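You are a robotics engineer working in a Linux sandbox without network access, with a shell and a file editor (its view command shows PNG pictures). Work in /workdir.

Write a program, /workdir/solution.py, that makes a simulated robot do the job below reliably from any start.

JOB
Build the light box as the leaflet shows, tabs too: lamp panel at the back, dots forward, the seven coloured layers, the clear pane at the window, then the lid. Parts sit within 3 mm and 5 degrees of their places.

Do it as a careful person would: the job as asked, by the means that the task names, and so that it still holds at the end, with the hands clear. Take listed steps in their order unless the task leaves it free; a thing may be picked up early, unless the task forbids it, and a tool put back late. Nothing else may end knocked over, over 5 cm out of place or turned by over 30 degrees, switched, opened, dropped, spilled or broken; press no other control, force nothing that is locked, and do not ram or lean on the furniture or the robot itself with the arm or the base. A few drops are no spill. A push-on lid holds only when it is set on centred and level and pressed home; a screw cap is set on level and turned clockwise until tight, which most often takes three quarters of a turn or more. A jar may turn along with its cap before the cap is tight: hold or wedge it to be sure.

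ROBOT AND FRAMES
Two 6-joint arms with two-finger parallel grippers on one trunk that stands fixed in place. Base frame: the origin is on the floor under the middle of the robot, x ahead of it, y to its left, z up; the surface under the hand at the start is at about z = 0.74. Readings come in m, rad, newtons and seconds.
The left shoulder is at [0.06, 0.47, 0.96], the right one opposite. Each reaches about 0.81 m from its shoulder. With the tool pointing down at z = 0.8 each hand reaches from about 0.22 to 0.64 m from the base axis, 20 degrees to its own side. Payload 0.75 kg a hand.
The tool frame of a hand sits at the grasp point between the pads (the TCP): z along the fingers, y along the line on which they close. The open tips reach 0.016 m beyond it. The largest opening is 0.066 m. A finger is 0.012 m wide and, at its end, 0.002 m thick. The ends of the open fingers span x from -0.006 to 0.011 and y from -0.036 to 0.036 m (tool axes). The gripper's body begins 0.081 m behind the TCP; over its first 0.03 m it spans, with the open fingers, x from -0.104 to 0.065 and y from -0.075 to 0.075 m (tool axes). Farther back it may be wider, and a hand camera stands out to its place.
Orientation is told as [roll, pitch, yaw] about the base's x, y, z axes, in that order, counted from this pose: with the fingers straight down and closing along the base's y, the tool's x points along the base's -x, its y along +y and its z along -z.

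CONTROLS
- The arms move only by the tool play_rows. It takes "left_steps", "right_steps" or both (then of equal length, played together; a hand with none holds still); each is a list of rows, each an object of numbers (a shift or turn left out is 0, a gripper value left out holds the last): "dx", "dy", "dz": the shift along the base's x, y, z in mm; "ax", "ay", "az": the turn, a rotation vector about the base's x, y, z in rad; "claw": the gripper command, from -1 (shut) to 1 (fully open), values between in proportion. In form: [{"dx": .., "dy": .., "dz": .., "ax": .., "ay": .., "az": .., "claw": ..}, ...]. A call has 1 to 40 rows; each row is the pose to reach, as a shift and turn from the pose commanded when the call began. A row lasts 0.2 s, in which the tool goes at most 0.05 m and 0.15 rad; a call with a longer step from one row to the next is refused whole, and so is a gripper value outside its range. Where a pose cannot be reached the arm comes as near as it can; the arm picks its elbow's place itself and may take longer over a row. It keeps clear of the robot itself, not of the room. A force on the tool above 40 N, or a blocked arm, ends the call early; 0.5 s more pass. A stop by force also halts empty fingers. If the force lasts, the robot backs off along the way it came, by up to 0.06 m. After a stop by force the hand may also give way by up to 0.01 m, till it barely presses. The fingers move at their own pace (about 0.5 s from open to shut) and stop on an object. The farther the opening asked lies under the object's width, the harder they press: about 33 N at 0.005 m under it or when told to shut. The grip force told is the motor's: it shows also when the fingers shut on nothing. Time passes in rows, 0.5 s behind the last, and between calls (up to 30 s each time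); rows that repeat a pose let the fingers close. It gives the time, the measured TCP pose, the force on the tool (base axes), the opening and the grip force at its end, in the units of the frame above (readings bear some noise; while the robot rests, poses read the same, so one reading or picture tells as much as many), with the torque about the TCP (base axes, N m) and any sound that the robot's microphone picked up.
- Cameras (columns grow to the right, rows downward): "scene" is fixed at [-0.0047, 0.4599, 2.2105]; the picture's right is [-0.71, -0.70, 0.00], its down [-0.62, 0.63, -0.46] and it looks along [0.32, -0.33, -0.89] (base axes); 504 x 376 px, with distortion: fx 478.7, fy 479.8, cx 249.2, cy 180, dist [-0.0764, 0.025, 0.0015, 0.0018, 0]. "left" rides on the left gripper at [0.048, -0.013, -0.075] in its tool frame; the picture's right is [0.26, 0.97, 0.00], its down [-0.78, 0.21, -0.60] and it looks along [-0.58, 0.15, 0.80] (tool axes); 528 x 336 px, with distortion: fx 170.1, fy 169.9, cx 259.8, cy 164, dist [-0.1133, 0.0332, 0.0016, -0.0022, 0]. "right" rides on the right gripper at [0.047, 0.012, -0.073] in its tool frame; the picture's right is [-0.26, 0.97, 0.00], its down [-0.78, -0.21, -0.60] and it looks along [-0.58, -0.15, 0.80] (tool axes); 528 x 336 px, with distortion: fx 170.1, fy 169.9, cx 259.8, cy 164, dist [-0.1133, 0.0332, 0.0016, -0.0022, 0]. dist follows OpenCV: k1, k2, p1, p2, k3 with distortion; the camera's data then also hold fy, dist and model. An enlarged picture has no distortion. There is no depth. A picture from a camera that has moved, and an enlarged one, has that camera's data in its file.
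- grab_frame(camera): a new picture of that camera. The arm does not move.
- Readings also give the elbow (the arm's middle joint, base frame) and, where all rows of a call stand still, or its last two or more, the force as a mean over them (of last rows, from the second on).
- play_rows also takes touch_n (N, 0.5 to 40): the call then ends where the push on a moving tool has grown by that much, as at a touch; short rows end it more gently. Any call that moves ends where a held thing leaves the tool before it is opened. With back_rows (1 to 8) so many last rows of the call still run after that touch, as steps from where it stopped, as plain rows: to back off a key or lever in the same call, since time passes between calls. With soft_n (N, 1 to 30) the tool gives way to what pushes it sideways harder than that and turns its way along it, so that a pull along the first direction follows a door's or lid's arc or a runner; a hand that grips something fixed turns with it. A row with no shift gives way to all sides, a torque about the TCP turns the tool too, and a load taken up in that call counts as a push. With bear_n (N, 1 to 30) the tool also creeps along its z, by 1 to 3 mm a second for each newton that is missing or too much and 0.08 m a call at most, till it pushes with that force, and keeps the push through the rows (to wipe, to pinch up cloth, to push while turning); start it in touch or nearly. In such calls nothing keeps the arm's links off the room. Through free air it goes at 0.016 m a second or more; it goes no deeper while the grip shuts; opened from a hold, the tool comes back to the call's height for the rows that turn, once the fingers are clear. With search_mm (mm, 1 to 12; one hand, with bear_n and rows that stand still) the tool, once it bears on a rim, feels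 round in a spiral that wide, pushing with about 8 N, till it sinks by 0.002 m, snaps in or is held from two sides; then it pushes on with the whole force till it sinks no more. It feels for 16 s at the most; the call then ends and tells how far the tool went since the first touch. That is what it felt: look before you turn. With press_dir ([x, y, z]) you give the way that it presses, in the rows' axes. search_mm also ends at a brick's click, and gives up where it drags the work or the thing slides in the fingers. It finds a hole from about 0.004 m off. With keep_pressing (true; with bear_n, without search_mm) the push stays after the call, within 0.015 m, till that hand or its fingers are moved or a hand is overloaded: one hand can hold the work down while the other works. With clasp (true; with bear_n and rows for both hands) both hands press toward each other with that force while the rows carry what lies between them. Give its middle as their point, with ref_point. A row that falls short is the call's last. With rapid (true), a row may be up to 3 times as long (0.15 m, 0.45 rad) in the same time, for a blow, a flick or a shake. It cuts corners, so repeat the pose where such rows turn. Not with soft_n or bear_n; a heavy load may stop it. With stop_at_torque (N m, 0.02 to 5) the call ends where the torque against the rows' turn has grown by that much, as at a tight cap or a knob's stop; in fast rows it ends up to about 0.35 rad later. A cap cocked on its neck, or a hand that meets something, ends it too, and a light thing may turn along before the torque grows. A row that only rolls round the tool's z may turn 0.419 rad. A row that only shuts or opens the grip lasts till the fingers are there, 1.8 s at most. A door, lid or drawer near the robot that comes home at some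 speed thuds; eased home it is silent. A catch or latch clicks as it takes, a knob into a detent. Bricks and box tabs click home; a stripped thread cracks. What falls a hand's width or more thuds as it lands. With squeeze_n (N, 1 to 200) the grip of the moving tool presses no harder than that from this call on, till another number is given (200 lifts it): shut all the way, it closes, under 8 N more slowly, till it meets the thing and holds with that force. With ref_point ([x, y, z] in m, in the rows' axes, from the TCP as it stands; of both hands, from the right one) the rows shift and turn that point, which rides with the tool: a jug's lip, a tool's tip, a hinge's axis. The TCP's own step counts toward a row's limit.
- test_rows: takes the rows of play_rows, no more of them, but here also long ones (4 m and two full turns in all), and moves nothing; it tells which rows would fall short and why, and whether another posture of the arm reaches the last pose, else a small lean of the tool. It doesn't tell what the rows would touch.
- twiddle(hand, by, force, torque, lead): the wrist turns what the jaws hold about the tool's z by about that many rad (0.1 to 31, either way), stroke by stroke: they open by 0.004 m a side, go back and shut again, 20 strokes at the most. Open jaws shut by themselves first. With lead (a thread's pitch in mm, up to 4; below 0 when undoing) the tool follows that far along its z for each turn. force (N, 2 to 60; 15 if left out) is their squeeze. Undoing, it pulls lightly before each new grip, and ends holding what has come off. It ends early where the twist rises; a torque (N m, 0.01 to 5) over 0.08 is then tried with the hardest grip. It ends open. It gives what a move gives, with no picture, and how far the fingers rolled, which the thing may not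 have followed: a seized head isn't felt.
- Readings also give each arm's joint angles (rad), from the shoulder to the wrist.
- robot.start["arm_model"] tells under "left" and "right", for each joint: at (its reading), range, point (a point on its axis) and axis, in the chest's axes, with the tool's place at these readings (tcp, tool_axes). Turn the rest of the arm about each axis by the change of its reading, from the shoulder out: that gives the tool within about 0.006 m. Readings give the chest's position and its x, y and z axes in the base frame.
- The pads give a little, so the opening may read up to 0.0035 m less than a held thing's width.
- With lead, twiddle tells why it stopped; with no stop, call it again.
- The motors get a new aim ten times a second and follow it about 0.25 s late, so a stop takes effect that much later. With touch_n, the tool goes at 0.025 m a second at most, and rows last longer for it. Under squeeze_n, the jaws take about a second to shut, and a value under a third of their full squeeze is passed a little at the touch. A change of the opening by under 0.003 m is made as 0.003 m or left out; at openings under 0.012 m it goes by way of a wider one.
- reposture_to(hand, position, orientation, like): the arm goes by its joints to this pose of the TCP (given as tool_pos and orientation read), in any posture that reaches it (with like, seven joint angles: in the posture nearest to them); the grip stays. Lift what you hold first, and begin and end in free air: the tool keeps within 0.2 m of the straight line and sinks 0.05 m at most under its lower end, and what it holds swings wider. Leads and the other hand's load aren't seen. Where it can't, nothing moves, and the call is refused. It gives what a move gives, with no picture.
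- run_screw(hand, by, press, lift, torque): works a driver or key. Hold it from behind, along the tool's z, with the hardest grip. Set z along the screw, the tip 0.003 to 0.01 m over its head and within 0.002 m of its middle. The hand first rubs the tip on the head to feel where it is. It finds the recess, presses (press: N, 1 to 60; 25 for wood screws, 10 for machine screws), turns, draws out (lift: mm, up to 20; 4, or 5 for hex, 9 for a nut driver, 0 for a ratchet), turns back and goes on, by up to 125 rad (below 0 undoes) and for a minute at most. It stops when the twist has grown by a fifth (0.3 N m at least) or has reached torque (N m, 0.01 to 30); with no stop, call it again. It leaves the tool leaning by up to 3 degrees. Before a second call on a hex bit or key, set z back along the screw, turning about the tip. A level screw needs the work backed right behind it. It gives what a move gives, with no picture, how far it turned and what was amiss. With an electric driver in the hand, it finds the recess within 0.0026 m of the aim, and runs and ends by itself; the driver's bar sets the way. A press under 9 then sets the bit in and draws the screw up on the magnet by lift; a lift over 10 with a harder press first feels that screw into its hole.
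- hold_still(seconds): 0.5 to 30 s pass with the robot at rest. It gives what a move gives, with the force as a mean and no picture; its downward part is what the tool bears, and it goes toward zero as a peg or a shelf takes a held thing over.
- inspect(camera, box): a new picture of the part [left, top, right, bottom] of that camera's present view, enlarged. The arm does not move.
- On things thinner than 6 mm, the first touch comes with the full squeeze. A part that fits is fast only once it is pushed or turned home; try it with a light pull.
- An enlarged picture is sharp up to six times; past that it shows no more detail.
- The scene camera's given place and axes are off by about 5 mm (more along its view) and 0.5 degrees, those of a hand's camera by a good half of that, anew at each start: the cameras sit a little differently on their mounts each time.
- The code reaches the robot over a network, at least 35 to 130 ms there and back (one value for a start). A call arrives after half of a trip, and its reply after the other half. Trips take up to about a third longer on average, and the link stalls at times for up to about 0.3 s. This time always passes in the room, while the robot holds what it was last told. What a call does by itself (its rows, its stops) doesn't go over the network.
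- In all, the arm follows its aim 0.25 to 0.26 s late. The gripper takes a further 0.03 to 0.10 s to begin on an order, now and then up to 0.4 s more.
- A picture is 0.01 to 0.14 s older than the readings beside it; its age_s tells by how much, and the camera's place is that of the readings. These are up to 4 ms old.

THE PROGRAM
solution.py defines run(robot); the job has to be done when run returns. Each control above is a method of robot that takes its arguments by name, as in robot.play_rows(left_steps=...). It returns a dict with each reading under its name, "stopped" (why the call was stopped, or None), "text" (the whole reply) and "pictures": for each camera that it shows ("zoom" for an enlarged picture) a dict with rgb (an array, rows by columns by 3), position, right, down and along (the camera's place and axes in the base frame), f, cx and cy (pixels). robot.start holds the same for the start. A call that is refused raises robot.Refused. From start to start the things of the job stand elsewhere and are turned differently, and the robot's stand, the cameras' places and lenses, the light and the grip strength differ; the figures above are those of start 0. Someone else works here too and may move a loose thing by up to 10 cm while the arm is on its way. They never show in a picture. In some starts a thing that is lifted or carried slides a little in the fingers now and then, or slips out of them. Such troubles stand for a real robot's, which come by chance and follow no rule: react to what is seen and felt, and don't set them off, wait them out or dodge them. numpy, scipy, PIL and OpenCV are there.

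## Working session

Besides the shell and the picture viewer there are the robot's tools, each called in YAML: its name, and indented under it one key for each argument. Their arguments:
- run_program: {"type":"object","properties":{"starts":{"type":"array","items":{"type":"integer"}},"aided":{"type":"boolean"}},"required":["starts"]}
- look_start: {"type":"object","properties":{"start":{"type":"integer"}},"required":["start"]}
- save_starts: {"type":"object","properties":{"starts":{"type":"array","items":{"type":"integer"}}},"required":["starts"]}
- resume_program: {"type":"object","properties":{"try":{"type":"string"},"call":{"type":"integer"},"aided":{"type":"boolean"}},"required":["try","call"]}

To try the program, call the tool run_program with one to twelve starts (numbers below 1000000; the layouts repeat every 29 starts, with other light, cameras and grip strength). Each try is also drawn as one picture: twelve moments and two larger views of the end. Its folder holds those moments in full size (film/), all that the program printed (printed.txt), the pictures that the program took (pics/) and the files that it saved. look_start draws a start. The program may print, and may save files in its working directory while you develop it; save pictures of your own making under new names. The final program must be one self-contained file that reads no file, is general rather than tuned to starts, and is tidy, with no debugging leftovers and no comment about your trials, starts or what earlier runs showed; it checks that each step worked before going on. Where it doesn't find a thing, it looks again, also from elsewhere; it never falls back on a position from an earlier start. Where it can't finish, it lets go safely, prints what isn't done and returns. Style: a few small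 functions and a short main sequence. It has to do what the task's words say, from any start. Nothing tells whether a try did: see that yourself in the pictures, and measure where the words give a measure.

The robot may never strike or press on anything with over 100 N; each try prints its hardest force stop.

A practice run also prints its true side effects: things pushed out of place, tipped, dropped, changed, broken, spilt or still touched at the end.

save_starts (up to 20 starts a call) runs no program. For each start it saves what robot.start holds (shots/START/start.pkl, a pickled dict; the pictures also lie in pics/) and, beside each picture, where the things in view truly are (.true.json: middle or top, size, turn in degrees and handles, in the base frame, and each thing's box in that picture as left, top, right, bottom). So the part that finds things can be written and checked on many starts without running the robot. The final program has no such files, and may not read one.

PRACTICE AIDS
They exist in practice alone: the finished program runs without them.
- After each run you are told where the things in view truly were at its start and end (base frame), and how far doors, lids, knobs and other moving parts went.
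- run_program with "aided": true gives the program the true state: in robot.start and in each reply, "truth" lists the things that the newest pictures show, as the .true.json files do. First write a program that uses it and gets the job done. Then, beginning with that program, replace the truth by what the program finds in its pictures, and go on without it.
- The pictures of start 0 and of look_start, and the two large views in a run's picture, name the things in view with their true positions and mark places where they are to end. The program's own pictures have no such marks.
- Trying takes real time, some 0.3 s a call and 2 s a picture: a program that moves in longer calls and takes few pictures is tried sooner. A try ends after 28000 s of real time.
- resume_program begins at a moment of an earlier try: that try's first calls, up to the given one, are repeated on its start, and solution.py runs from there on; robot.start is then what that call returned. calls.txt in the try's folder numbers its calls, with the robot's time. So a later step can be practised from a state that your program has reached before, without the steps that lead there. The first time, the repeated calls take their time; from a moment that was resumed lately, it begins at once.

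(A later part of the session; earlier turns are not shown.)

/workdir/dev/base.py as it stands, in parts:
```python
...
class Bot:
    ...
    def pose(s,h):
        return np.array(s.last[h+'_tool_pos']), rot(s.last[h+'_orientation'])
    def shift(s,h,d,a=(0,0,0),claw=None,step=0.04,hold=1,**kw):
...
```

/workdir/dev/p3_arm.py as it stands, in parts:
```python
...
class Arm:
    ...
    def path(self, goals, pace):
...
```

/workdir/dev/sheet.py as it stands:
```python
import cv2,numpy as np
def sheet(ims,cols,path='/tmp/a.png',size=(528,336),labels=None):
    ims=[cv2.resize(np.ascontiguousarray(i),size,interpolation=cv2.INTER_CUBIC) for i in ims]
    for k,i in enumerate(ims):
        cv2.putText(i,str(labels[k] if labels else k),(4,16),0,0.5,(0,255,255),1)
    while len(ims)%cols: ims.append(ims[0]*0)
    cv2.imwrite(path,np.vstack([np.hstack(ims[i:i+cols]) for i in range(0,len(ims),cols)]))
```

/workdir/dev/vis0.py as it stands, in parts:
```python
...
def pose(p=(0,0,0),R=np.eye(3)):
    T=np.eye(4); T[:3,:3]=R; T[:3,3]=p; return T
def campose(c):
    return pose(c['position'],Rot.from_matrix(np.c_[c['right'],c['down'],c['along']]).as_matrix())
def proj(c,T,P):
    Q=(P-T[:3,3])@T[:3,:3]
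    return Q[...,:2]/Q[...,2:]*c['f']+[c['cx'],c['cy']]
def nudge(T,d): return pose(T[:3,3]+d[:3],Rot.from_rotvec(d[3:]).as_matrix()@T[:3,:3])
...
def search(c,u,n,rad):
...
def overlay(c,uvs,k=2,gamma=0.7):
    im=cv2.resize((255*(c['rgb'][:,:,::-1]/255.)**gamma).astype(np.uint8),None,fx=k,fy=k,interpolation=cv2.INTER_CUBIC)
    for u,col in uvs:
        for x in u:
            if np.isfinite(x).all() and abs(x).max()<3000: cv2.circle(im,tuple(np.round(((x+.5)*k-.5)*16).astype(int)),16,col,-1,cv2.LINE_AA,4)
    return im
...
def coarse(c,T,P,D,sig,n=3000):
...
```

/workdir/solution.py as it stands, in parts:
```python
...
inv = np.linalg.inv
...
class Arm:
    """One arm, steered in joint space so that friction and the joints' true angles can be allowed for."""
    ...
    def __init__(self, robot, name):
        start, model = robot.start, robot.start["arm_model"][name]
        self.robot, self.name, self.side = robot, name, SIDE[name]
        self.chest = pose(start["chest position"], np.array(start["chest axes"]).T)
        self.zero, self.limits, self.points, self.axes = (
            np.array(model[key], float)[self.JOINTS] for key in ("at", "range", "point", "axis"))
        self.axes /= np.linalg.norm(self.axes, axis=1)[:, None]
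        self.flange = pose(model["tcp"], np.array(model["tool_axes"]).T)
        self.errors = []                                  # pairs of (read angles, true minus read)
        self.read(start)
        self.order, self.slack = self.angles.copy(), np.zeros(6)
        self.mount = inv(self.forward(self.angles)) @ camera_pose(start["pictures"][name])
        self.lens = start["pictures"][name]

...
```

run_program:
  starts: [0,6,12,13,18]
  aided: true

```text
start 0: the program ran to its end; ended at 43 s after 27 calls; force stops 0; side effects: none; picture: runs/008_start0/film.png
truly, at the start (base frame, m): clear pane middle [0.432, -0.175, 0.801], turned -90.0 degrees; purple landscape layer middle [0.492, 0.235, 0.801], turned -90.0 degrees; blue landscape layer middle [0.465, -0.175, 0.801], turned -90.0 degrees; teal landscape layer middle [0.452, 0.235, 0.801], turned -90.0 degrees; green landscape layer middle [0.502, -0.175, 0.801], turned -90.0 degrees; yellow landscape layer middle [0.572, 0.235, 0.801], turned -90.0 degrees; orange landscape layer middle [0.532, 0.235, 0.801], turned -90.0 degrees; pink landscape layer middle [0.537, -0.175, 0.801], turned -90.0 degrees; white lamp panel middle [0.612, 0.235, 0.801], turned -90.0 degrees; wooden light box lid middle [0.66, -0.15, 0.776], turned 75.0 degrees; white light box frame middle [0.495, 0.03, 0.794], turned -90.0 degrees; slate project board middle [0.565, 0.03, 0.755], turned -90.0 degrees; teal box right lid wing middle [0.5, 1.006, 0.741], turned to 0.0 degrees (shut 90.0, open 0.0); teal box lid flap middle [0.6, 0.914, 0.741], turned to 0.0 degrees (shut 90.0, open 0.0)
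truly, at the end (base frame, m): clear pane middle [0.432, -0.175, 0.801], turned -90.0 degrees; purple landscape layer middle [0.492, 0.235, 0.801], turned -90.0 degrees; blue landscape layer middle [0.465, -0.175, 0.801], turned -90.0 degrees; teal landscape layer middle [0.452, 0.235, 0.801], turned -90.0 degrees; green landscape layer middle [0.502, -0.175, 0.801], turned -90.0 degrees; yellow landscape layer middle [0.572, 0.235, 0.801], turned -90.0 degrees; orange landscape layer middle [0.532, 0.235, 0.801], turned -90.0 degrees; pink landscape layer middle [0.537, -0.175, 0.801], turned -90.0 degrees; white lamp panel middle [0.612, 0.235, 0.801], turned -90.0 degrees; wooden light box lid middle [0.66, -0.15, 0.776], turned 75.0 degrees; white light box frame middle [0.495, 0.03, 0.794], turned -90.0 degrees
truly, parts that move: teal box right lid wing turns from 90 (shut) to 0 (open) degrees: 0 at the start, 0 to 0 on the way, 0 at the end; teal box lid flap turns from 90 (shut) to 0 (open) degrees: 0 at the start, 0 to 0 on the way, 0 at the end

start 6: the program ran to its end; ended at 43 s after 27 calls; force stops 0; side effects: none; picture: runs/008_start6/film.png
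truly, at the start (base frame, m): clear pane middle [0.432, -0.175, 0.801], turned -90.0 degrees; purple landscape layer middle [0.492, 0.235, 0.801], turned -90.0 degrees; blue landscape layer middle [0.465, -0.175, 0.801], turned -90.0 degrees; teal landscape layer middle [0.452, 0.235, 0.801], turned -90.0 degrees; green landscape layer middle [0.502, -0.175, 0.801], turned -90.0 degrees; yellow landscape layer middle [0.572, 0.235, 0.801], turned -90.0 degrees; orange landscape layer middle [0.532, 0.235, 0.801], turned -90.0 degrees; pink landscape layer middle [0.537, -0.175, 0.801], turned -90.0 degrees; white lamp panel middle [0.612, 0.235, 0.801], turned -90.0 degrees; wooden light box lid middle [0.649, -0.174, 0.776], turned 28.0 degrees; white light box frame middle [0.495, 0.03, 0.794], turned -90.0 degrees; slate project board middle [0.565, 0.03, 0.755], turned -90.0 degrees
truly, at the end (base frame, m): clear pane middle [0.432, -0.175, 0.801], turned -90.0 degrees; purple landscape layer middle [0.492, 0.235, 0.801], turned -90.0 degrees; blue landscape layer middle [0.465, -0.175, 0.801], turned -90.0 degrees; teal landscape layer middle [0.452, 0.235, 0.801], turned -90.0 degrees; green landscape layer middle [0.502, -0.175, 0.801], turned -90.0 degrees; yellow landscape layer middle [0.572, 0.235, 0.801], turned -90.0 degrees; orange landscape layer middle [0.532, 0.235, 0.801], turned -90.0 degrees; pink landscape layer middle [0.537, -0.175, 0.801], turned -90.0 degrees; white lamp panel middle [0.612, 0.235, 0.801], turned -90.0 degrees; wooden light box lid middle [0.649, -0.174, 0.776], turned 28.0 degrees; white light box frame middle [0.495, 0.03, 0.794], turned -90.0 degrees

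start 12: the program ran to its end; ended at 42 s after 27 calls; force stops 0; side effects: none; picture: runs/008_start12/film.png
truly, at the start (base frame, m): clear pane middle [0.432, -0.175, 0.801], turned -90.0 degrees; purple landscape layer middle [0.492, 0.235, 0.801], turned -90.0 degrees; blue landscape layer middle [0.465, -0.175, 0.801], turned -90.0 degrees; teal landscape layer middle [0.452, 0.235, 0.801], turned -90.0 degrees; green landscape layer middle [0.502, -0.175, 0.801], turned -90.0 degrees; yellow landscape layer middle [0.572, 0.235, 0.801], turned -90.0 degrees; orange landscape layer middle [0.532, 0.235, 0.801], turned -90.0 degrees; pink landscape layer middle [0.537, -0.175, 0.801], turned -90.0 degrees; white lamp panel middle [0.612, 0.235, 0.801], turned -90.0 degrees; wooden light box lid middle [0.633, -0.085, 0.776], turned 88.0 degrees; white light box frame middle [0.495, 0.03, 0.794], turned -90.0 degrees; slate project board middle [0.565, 0.03, 0.755], turned -90.0 degrees
truly, at the end (base frame, m): clear pane middle [0.432, -0.175, 0.801], turned -90.0 degrees; purple landscape layer middle [0.492, 0.235, 0.801], turned -90.0 degrees; blue landscape layer middle [0.465, -0.175, 0.801], turned -90.0 degrees; teal landscape layer middle [0.452, 0.235, 0.801], turned -90.0 degrees; green landscape layer middle [0.502, -0.175, 0.801], turned -90.0 degrees; yellow landscape layer middle [0.572, 0.235, 0.801], turned -90.0 degrees; orange landscape layer middle [0.532, 0.235, 0.801], turned -90.0 degrees; pink landscape layer middle [0.537, -0.175, 0.801], turned -90.0 degrees; white lamp panel middle [0.612, 0.235, 0.801], turned -90.0 degrees; wooden light box lid middle [0.633, -0.085, 0.776], turned 88.0 degrees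; white light box frame middle [0.495, 0.03, 0.794], turned -90.0 degrees

start 13: the program ran to its end; ended at 44 s after 27 calls; force stops 0; side effects: none; picture: runs/008_start13/film.png
truly, at the start (base frame, m): clear pane middle [0.432, -0.175, 0.801], turned -90.0 degrees; purple landscape layer middle [0.492, 0.235, 0.801], turned -90.0 degrees; blue landscape layer middle [0.465, -0.175, 0.801], turned -90.0 degrees; teal landscape layer middle [0.452, 0.235, 0.801], turned -90.0 degrees; green landscape layer middle [0.502, -0.175, 0.801], turned -90.0 degrees; yellow landscape layer middle [0.572, 0.235, 0.801], turned -90.0 degrees; orange landscape layer middle [0.532, 0.235, 0.801], turned -90.0 degrees; pink landscape layer middle [0.537, -0.175, 0.801], turned -90.0 degrees; white lamp panel middle [0.612, 0.235, 0.801], turned -90.0 degrees; wooden light box lid middle [0.658, -0.136, 0.776], turned 101.0 degrees; white light box frame middle [0.495, 0.03, 0.794], turned -90.0 degrees; slate project board middle [0.565, 0.03, 0.755], turned -90.0 degrees; teal box lid flap middle [0.6, 0.914, 0.741], turned to 0.0 degrees (shut 90.0, open 0.0); teal box right lid wing middle [0.501, 1.005, 0.741], turned to 0.0 degrees (shut 90.0, open 0.0)
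truly, at the end (base frame, m): clear pane middle [0.432, -0.175, 0.801], turned -90.0 degrees; purple landscape layer middle [0.492, 0.235, 0.801], turned -90.0 degrees; blue landscape layer middle [0.465, -0.175, 0.801], turned -90.0 degrees; teal landscape layer middle [0.452, 0.235, 0.801], turned -90.0 degrees; green landscape layer middle [0.502, -0.175, 0.801], turned -90.0 degrees; yellow landscape layer middle [0.572, 0.235, 0.801], turned -90.0 degrees; orange landscape layer middle [0.532, 0.235, 0.801], turned -90.0 degrees; pink landscape layer middle [0.537, -0.175, 0.801], turned -90.0 degrees; white lamp panel middle [0.612, 0.235, 0.801], turned -90.0 degrees; wooden light box lid middle [0.658, -0.136, 0.776], turned 101.0 degrees; white light box frame middle [0.495, 0.03, 0.794], turned -90.0 degrees
truly, parts that move: teal box lid flap turns from 90 (shut) to 0 (open) degrees: 0 at the start, 0 to 0 on the way, 0 at the end; teal box right lid wing turns from 90 (shut) to 0 (open) degrees: 0 at the start, 0 to 0 on the way, 0 at the end

start 18: the program ran to its end; ended at 44 s after 27 calls; force stops 0; side effects: none; picture: runs/008_start18/film.png
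truly, at the start (base frame, m): clear pane middle [0.432, -0.275, 0.801], turned -90.0 degrees; purple landscape layer middle [0.492, 0.135, 0.801], turned -90.0 degrees; blue landscape layer middle [0.465, -0.275, 0.801], turned -90.0 degrees; teal landscape layer middle [0.452, 0.135, 0.801], turned -90.0 degrees; green landscape layer middle [0.502, -0.275, 0.801], turned -90.0 degrees; yellow landscape layer middle [0.572, 0.135, 0.801], turned -90.0 degrees; orange landscape layer middle [0.532, 0.135, 0.801], turned -90.0 degrees; pink landscape layer middle [0.537, -0.275, 0.801], turned -90.0 degrees; white lamp panel middle [0.612, 0.135, 0.801], turned -90.0 degrees; wooden light box lid middle [0.656, -0.165, 0.776], turned 13.0 degrees; teal box lid flap middle [0.6, 0.814, 0.741], turned to 0.0 degrees (shut 90.0, open 0.0); white light box frame middle [0.495, -0.07, 0.794], turned -90.0 degrees; teal box lid middle [0.6, 0.908, 0.741], turned to 0.0 degrees (shut 90.0, open 0.0); slate project board middle [0.565, -0.07, 0.755], turned -90.0 degrees; teal box right back ear middle [0.491, 1.008, 0.741], turned to 0.0 degrees (shut 90.0, open 0.0)
truly, at the end (base frame, m): clear pane middle [0.432, -0.275, 0.801], turned -90.0 degrees; purple landscape layer middle [0.492, 0.135, 0.801], turned -90.0 degrees; blue landscape layer middle [0.465, -0.275, 0.801], turned -90.0 degrees; teal landscape layer middle [0.452, 0.135, 0.801], turned -90.0 degrees; green landscape layer middle [0.502, -0.275, 0.801], turned -90.0 degrees; yellow landscape layer middle [0.572, 0.135, 0.801], turned -90.0 degrees; orange landscape layer middle [0.532, 0.135, 0.801], turned -90.0 degrees; pink landscape layer middle [0.537, -0.275, 0.801], turned -90.0 degrees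; white lamp panel middle [0.612, 0.135, 0.801], turned -90.0 degrees; wooden light box lid middle [0.656, -0.165, 0.776], turned 13.0 degrees; white light box frame middle [0.495, -0.07, 0.794], turned -90.0 degrees; slate project board middle [0.565, -0.07, 0.755], turned -90.0 degrees
truly, parts that move: teal box lid flap turns from 90 (shut) to 0 (open) degrees: 0 at the start, 0 to 0 on the way, 0 at the end; teal box lid turns from 90 (shut) to 0 (open) degrees: 0 at the start, 0 to 0 on the way, 0 at the end; teal box right back ear turns from 90 (shut) to 0 (open) degrees: 0 at the start, 0 to 0 on the way, 0 at the end
```

```bash
cd /workdir; cat > /tmp/v.py <<'EOF'
import sys,glob,pickle; sys.path.insert(0,'/workdir/dev')
from sheet import sheet
ims=[];lab=[]
for f in sorted(glob.glob('runs/008_*/log.pkl'))[:4]:
    st,L=pickle.load(open(f,'rb'))
    for i in (2,3,6,7,11):
        ims.append(L[i]['pic']['rgb'][:,:,::-1]); lab.append(f[9:-8]+' '+L[i]['tag'])
sheet(ims,5,size=(396,270),labels=lab)
EOF
python3 /tmp/v.py
```

```text
(no output)
```

View /tmp/a.png

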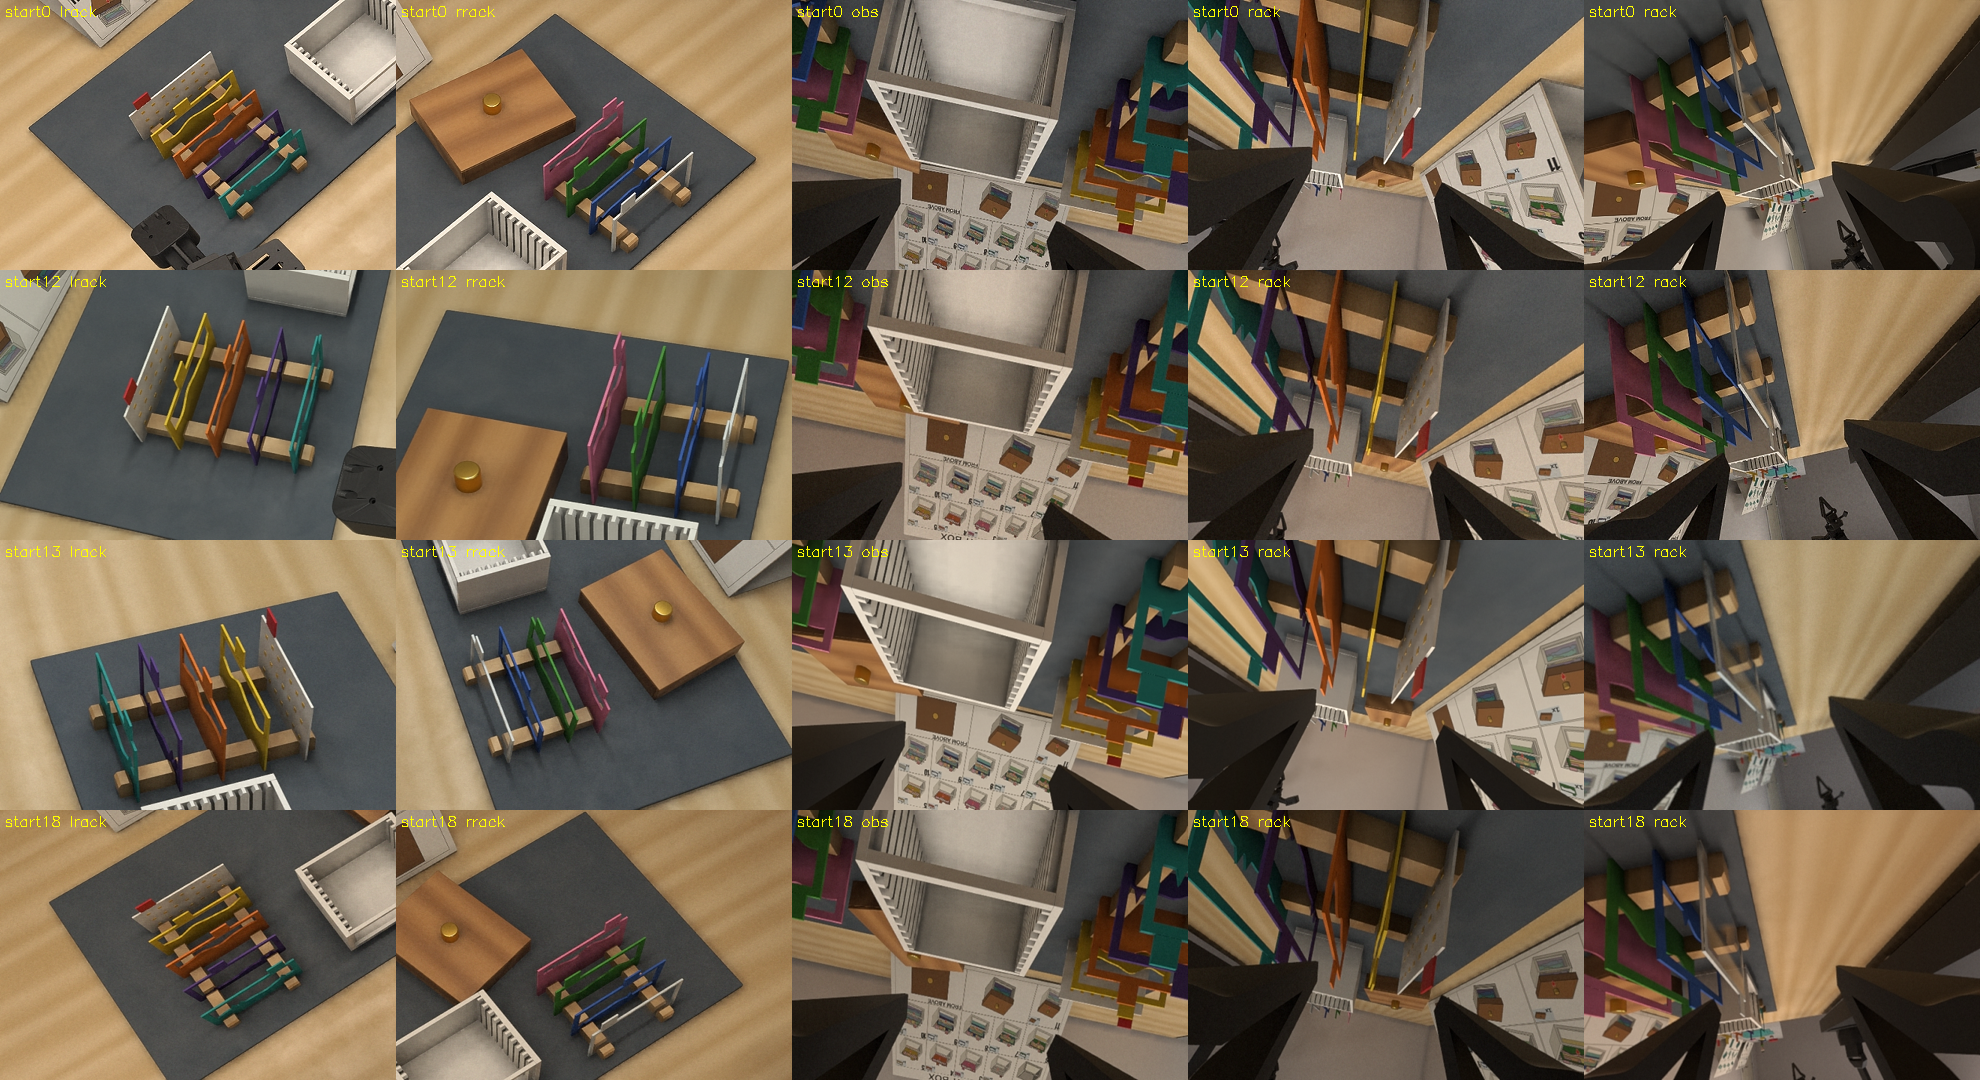

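```bash
cd /workdir; cat > dev/fing.py <<'EOF'
import sys,glob,pickle; sys.path.insert(0,'/workdir/dev'); sys.path.insert(0,'/workdir')
from sheet import sheet
from vis0 import *
import solution as S
def segs(p,g):
    out=[]
    for s in (1,-1):
        y=s*(g+p['g']); L=30; z=p['z']
        xa,xb=p['xa'],p['xb']
        out+=[[[xa,y,z],[xa+p['ka']*L,y,z-L]],[[xa,y+s*p['t'],z],[xa+p['ko']*L,y+s*(p['t']+p['kt']*L),z-L]],[[xb,y,z],[xb-p['kb']*L,y,z-L]],[[xa,y,z],[xb,y,z]]]
    return np.array(out)/1000
def pts(p,g):
    G=segs(p,g); t=np.linspace(.12,.9,10)[None,:,None]
    return (G[:,None,0]+t*(G[:,None,1]-G[:,None,0])).reshape(-1,3), np.repeat(G[:,1]-G[:,0],10,0)
p=dict(g=1.0,z=16,xa=8.5,xb=-2,ka=.33,kb=.33,ko=.33,t=2,kt=.27)
V=[]
for f in sorted(glob.glob('runs/008_*/log.pkl'))+['runs/007_start2/log.pkl']:
    st,L=pickle.load(open(f,'rb'))
    for h in ('left','right'):
        class R: start=st
        a=S.Arm(R,h)
        es=[e for e in L if e['tag']=='fingers' and e['cam']==h]
        T=np.linalg.inv(S.pose(st[h+'_tool_pos'],Rot.from_euler('xyz',st[h+'_orientation']).as_matrix()@np.diag([-1.,1,-1])))@campose(st['pictures'][h])
        V.append(dict(es=es,T0=T,d=np.zeros(3),m=a.mount))
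for v in V:
    e=v['es'][0]; P,D=pts(p,e['opening']*500); D=D/np.linalg.norm(D,axis=1)[:,None]
    T,c=coarse(e['pic'],v['T0'],P,D,np.array([.003]*3+[1e-5]*3)); v['d']=T[:3,3]-v['T0'][:3,3]
keys=list(p); keys.remove('z')
for rad in (8,5,4,3,2,2):
    obs=[]
    for i,v in enumerate(V):
        T=nudge(v['T0'],np.r_[v['d'],0,0,0])
        for e in v['es']:
            P,D=pts(p,e['opening']*500); u=proj(e['pic'],T,P); t=proj(e['pic'],T,P+D*.01)-u; t/=np.linalg.norm(t,axis=1)[:,None]; n=np.c_[-t[:,1],t[:,0]]
            off,g=search(e['pic'],u,n,rad); ok=(g>6)&(u>3).all(1)&(u<[525,332]).all(1)
            if e['opening']<0.04: ok&=np.tile(np.repeat([1,1,0,0],10),2)>0
            obs.append((i,e,ok,n[ok],(u+n*off[:,None])[ok]))
    def f(x):
        q=dict(p); q.update(zip(keys,x)); d=x[len(keys):].reshape(-1,3)/1000; r=[d.ravel()*300]
        for i,e,ok,n,m in obs:
            r.append(((proj(e['pic'],nudge(V[i]['T0'],np.r_[d[i],0,0,0]),pts(q,e['opening']*500)[0][ok])-m)*n).sum(1))
        r[0]=r[0]*.3
        return np.concatenate(r+[np.repeat(d.mean(0)*300,30)])
    s=least_squares(f,np.r_[[p[k] for k in keys],np.concatenate([v['d'] for v in V])*1000],loss='cauchy',f_scale=.3+.15*rad,max_nfev=20,x_scale='jac')
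    p.update(zip(keys,s.x))
    for v,d in zip(V,s.x[len(keys):].reshape(-1,3)): v['d']=d/1000
    print(rad,np.median(abs(s.fun)).round(2),{k:round(float(x),3) for k,x in p.items()})
print((np.array([v['d'] for v in V])*1000).round(1).T)
print((np.array([v['m'][:3,3]-v['T0'][:3,3] for v in V])*1000).round(1).T)
ims=[]
for v in V[:3]:
    for e in v['es']:
        ims.append(overlay(e['pic'],[(proj(e['pic'],nudge(v['T0'],np.r_[v['d'],0,0,0]),pts(p,e['opening']*500)[0]),(0,0,255))]))
sheet(ims,3,size=(600,380))
EOF
python3 dev/fing.py
```

```text
8 0.6 {'g': 0.017, 'z': 16.0, 'xa': 8.405, 'xb': -1.655, 'ka': 0.351, 'kb': 0.209, 'ko': 0.203, 't': 0.144, 'kt': 0.533}
5 0.45 {'g': -0.213, 'z': 16.0, 'xa': 8.711, 'xb': -1.439, 'ka': 0.354, 'kb': 0.204, 'ko': 0.18, 't': 0.996, 'kt': 0.487}
4 0.39 {'g': -0.211, 'z': 16.0, 'xa': 8.653, 'xb': -1.437, 'ka': 0.356, 'kb': 0.207, 'ko': 0.181, 't': 1.013, 'kt': 0.488}
3 0.33 {'g': -0.225, 'z': 16.0, 'xa': 8.635, 'xb': -1.422, 'ka': 0.358, 'kb': 0.211, 'ko': 0.18, 't': 1.09, 'kt': 0.49}
2 0.27 {'g': -0.233, 'z': 16.0, 'xa': 8.625, 'xb': -1.417, 'ka': 0.358, 'kb': 0.213, 'ko': 0.179, 't': 1.144, 'kt': 0.492}
2 0.26 {'g': -0.251, 'z': 16.0, 'xa': 8.632, 'xb': -1.393, 'ka': 0.359, 'kb': 0.213, 'ko': 0.18, 't': 1.194, 'kt': 0.491}
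[[-4.1  7.4  2.2  0.7 -2.7  0.3 -1.7 -0.7 -1.8 -1.2 -0.   1.7]
 [ 3.1  1.5  2.3 -4.9  0.8  3.1  1.1  0.1  1.1 -2.3  0.7  3.1]
 [ 4.2 -6.9  2.6 -2.1  3.4  0.9  1.5 -1.4 -3.   1.2 -0.5 -1.9]]
[[-0.4  0.  -0.3  0.1 -0.1 -0.7 -0.4 -0.1 -0.2 -0.1 -0.  -0.2]
 [-0.1  0.3 -0.   0.4 -0.2 -0.1 -0.3  0.   0.1 -0.3 -0.2 -0.4]
 [ 0.1  0.4 -0.1  0.1  0.1  0.2  0.2  0.   0.2 -0.3  0.2  0.1]]
```

View /tmp/a.png

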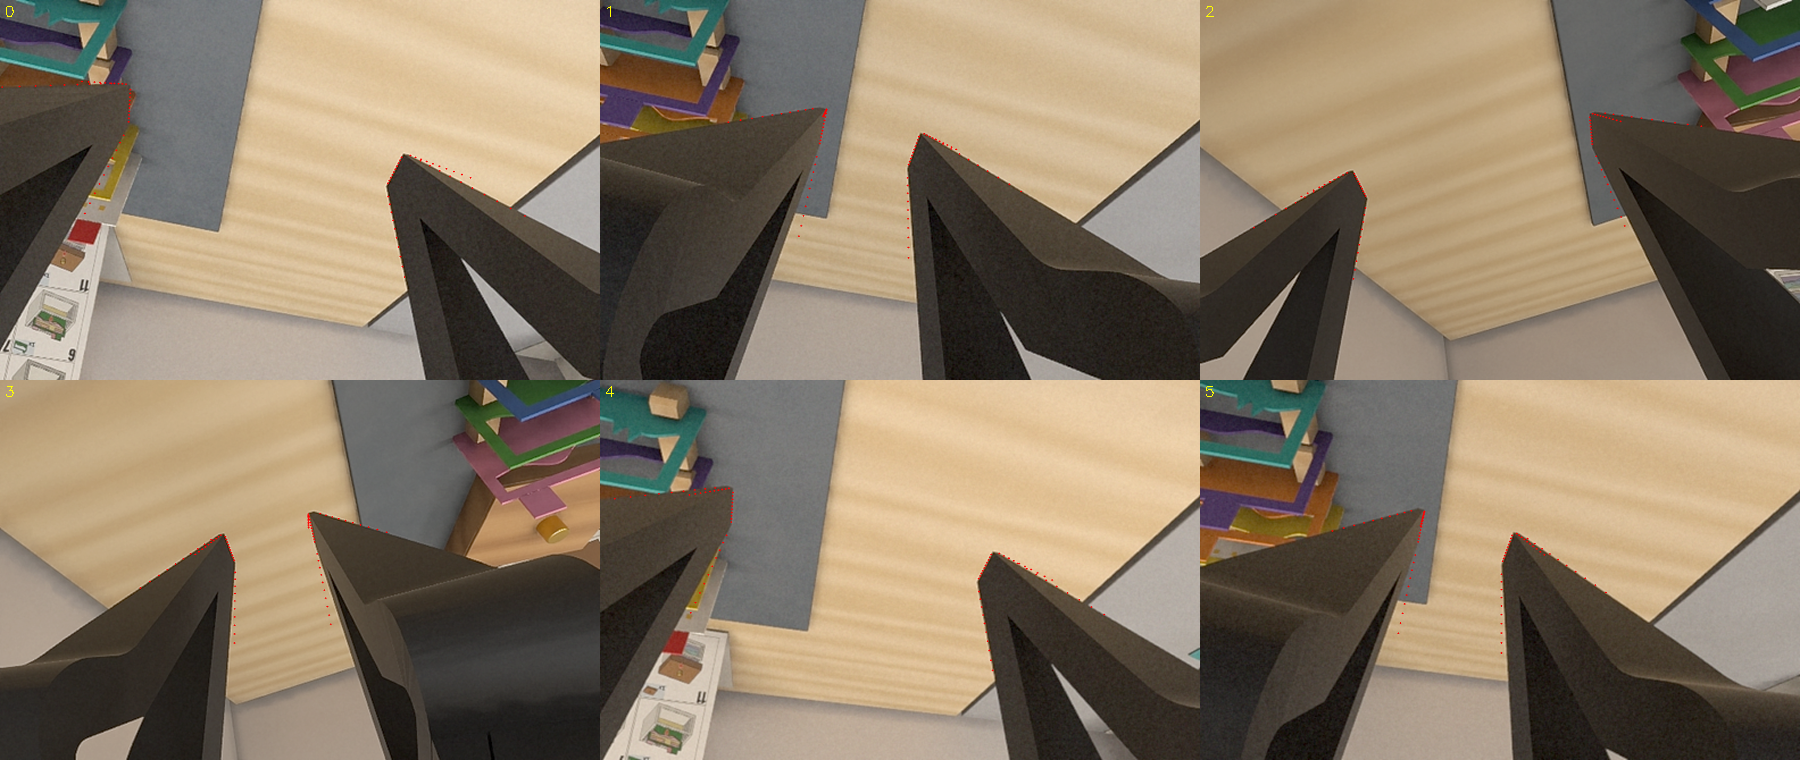

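```bash
cd /workdir; ls; ls dev runs; cat dev/p1_geom.py dev/p3_arm.py
```

```text
dev
pics
runs
shots
solution.py
start0
dev:
base.py
collect.py
fing.py
geo.py
kin.py
mock.py
p1_geom.py
p3_arm.py
sheet.py
vis0.py

runs:
002_start1
003_start10
004_start10
005_start1
006_start1
007_start0
007_start11
007_start12
007_start13
007_start16
007_start2
007_start3
007_start6
008_start0
008_start12
008_start13
008_start18
008_start6
import cv2
import numpy as np
from scipy.spatial.transform import Rotation

MM = 0.001
SIDE = {"left": 1, "right": -1}


class Trouble(Exception):
    """A step did not work."""


# ---------------------------------------------------------------- poses

def pose(position=(0, 0, 0), axes=np.eye(3)):
    T = np.eye(4)
    T[:3, :3], T[:3, 3] = axes, position
    return T


def turn(vector):
    return Rotation.from_rotvec(vector).as_matrix()


def place(T, points):
    return np.asarray(points) @ T[:3, :3].T + T[:3, 3]


def nudge(T, step):
    """T shifted by step[:3] and turned about its own origin by step[3:], in base axes."""
    return pose(T[:3, 3] + step[:3], turn(step[3:]) @ T[:3, :3])


def shifted(T, shift):
    return pose(T[:3, 3] + shift, T[:3, :3])


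def gap(A, B):
    """The step that nudges A to B."""
    return np.r_[B[:3, 3] - A[:3, 3], Rotation.from_matrix(B[:3, :3] @ A[:3, :3].T).as_rotvec()]


def pointing(position, heading, lean):
    """A tool pose that leans from straight down toward a heading, with its camera underneath."""
    return pose(position, turn([0, 0, heading]) @ turn([0, -lean, 0]) @ np.diag([-1.0, 1.0, -1.0]))


inv = np.linalg.inv


# ---------------------------------------------------------------- arms

class Arm:
    """One arm, steered in joint space so that friction and the joints' true angles can be allowed for."""

    JOINTS = [0, 1, 3, 4, 5, 6]
    PLAY = np.array([4.5, 17, 8.5, 4, 4.5, 4]) * 0.001   # half the dead band of each joint, rad

    def __init__(self, robot, name):
        start, model = robot.start, robot.start["arm_model"][name]
        self.robot, self.name, self.side = robot, name, SIDE[name]
        self.chest = pose(start["chest position"], np.array(start["chest axes"]).T)
        self.zero, self.limits, self.points, self.axes = (
            np.array(model[key], float)[self.JOINTS] for key in ("at", "range", "point", "axis"))
        self.axes /= np.linalg.norm(self.axes, axis=1)[:, None]
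        self.flange = pose(model["tcp"], np.array(model["tool_axes"]).T)
        self.errors = []                                  # pairs of (read angles, true minus read)
        self.read(start)
        self.order, self.slack = self.angles.copy(), np.zeros(6)
        self.mount = inv(self.forward(self.angles)) @ camera_pose(start["pictures"][name])
        self.lens = start["pictures"][name]

    def read(self, reply):
        self.angles = np.array(reply[self.name + "_joint angles"])[self.JOINTS]
        self.opening = reply[self.name + "_opening"]
        self.seen = None

    def forward(self, q, jacobian=False):
        T, lines = self.chest, []
        for point, axis, angle in zip(self.points, self.axes, q - self.zero):
            lines.append((place(T, point), T[:3, :3] @ axis))
            R = turn(axis * angle)
            T = T @ pose(point - R @ point, R)
        T = T @ self.flange
        if jacobian:
            return T, np.array([np.r_[np.cross(a, T[:3, 3] - p), a] for p, a in lines]).T
        return T

    def inverse(self, goal, q):
        for _ in range(30):
            T, J = self.forward(q, True)
            miss = gap(T, goal)
            if np.abs(miss).max() < 1e-6:
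                break
            step = np.linalg.solve(J.T @ J + 1e-5 * np.eye(6), J.T @ miss)
            q = q + step / max(1, np.abs(step).max() / 0.3)
        return q

    def error(self, q):
        """How far the true angles lie from the read ones near the posture q."""
        if not self.errors:
            return np.zeros(6)
        weights = np.array([0.7 ** age / (np.sum((q - at) ** 2) + 0.003) ** 2
                            for age, (at, _) in enumerate(self.errors[::-1])])
        return weights @ np.array([e for _, e in self.errors[::-1]]) / weights.sum()

    def true_angles(self):
        return self.angles + self.error(self.angles) if self.seen is None else self.seen

    def tool(self):
        return self.forward(self.true_angles())

    def learn(self, camera):
        """Take in where the hand's camera truly is."""
        self.seen = self.inverse(camera @ inv(self.mount), self.true_angles())
        self.errors.append((self.angles, self.seen - self.angles))

    def posture(self, goal):
        """The joint angles for a tool pose, with the elbow up and the wrist bent downward."""
        ahead = place(goal, [0, 0, -0.2]) - place(self.chest, self.points[1])
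        q = self.inverse(goal, np.array([-self.side * np.arctan2(ahead[1], ahead[0]), 0.4, 1.5, 0, 1.2, 0]))
        if np.sin(q[4]) < 0:
            q = q * [1, 1, 1, 1, -1, 1] + [0, 0, 0, np.pi, 0, np.pi]
        return (q + np.pi) % (2 * np.pi) - np.pi

    def reaches(self, goal):
        q = self.posture(goal)
        return (np.abs(gap(self.forward(q), goal)).max() < MM and q[2] > 0.5 and q[4] > 0.3
                and np.all((q > self.limits[:, 0] + 0.12) & (q < self.limits[:, 1] - 0.12)))

    def path(self, goals, pace):
        path = [self.true_angles()]
        for goal in goals:
            if not self.reaches(goal):
                raise Trouble(f"the {self.name} arm cannot reach {goal[:3, 3].round(3)}")
            q0, q1 = path[-1], self.posture(goal)
            p0, p1 = self.forward(q0)[:3, 3], goal[:3, 3]
            between = [self.forward(q) for q in np.linspace(q0, q1, 9)]
            swing = 8 * max(np.linalg.norm(gap(A, B)[3:]) for A, B in zip(between, between[1:]))
            n = int(max(np.linalg.norm(p1 - p0) / pace, swing / 0.11)) + 1
            for k in np.arange(1, n + 1) / n:
                q = q0 + k * (q1 - q0)
                path.append(self.inverse(pose(p0 + k * (p1 - p0), self.forward(q)[:3, :3]), q))
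        return path

    def move(self, *goals, pace=0.035, then=None, claw=None):
        """Carry the tool along straight lines. `then` is the shift that will follow: the joints run
        up to the goal in that sense, so that they land repeatably and go on without a dead band."""
        path = self.path(goals, pace)
        if then is not None:
            sense = np.sign(self.inverse(shifted(goals[-1], then), path[-1]) - path[-1])
            path += [path[-1] - sense * self.PLAY * k for k in (1, 1, 0.4, 0)]
        offset = self.order - self.slack - path[0] + self.error(path[0])
        slack, orders = self.slack, [self.order]
        for before, q in zip(path, path[1:]):
            slack = np.clip(slack + 8 * (q - before), -self.PLAY, self.PLAY)
            order = q - self.error(q) + offset + slack
            step = gap(self.forward(orders[-1]), self.forward(order))
            n = int(max(np.linalg.norm(step[:3]) / 0.046, np.linalg.norm(step[3:]) / 0.14)) + 1
            orders += list(np.linspace(orders[-1], order, n + 1)[1:])
        self.slack = slack
        return self.play(orders[1:] + orders[-1:], claw)

    def grip(self, claw):
        return self.play([self.order] * 3, claw)

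    def play(self, orders, claw):
        while orders:
            batch, orders = orders[:40], orders[40:]
            origin = self.forward(self.order)
            rows = []
            for q in batch:
                step = gap(origin, self.forward(q)) * [1000, 1000, 1000, 1, 1, 1]
                rows.append(dict(zip(("dx", "dy", "dz", "ax", "ay", "az"), map(float, step))))
                if claw is not None:
                    rows[-1]["claw"] = claw
            reply = self.robot.play_rows(**{self.name + "_steps": rows})
            self.order = batch[-1]
            self.read(reply)
            if reply["stopped"]:
                self.order, self.slack = self.angles.copy(), np.zeros(6)
                return reply["stopped"]
        return None


def camera_pose(picture):
    axes = np.c_[picture["right"], picture["down"], picture["along"]]
    return pose(picture["position"], Rotation.from_matrix(axes).as_matrix())
```

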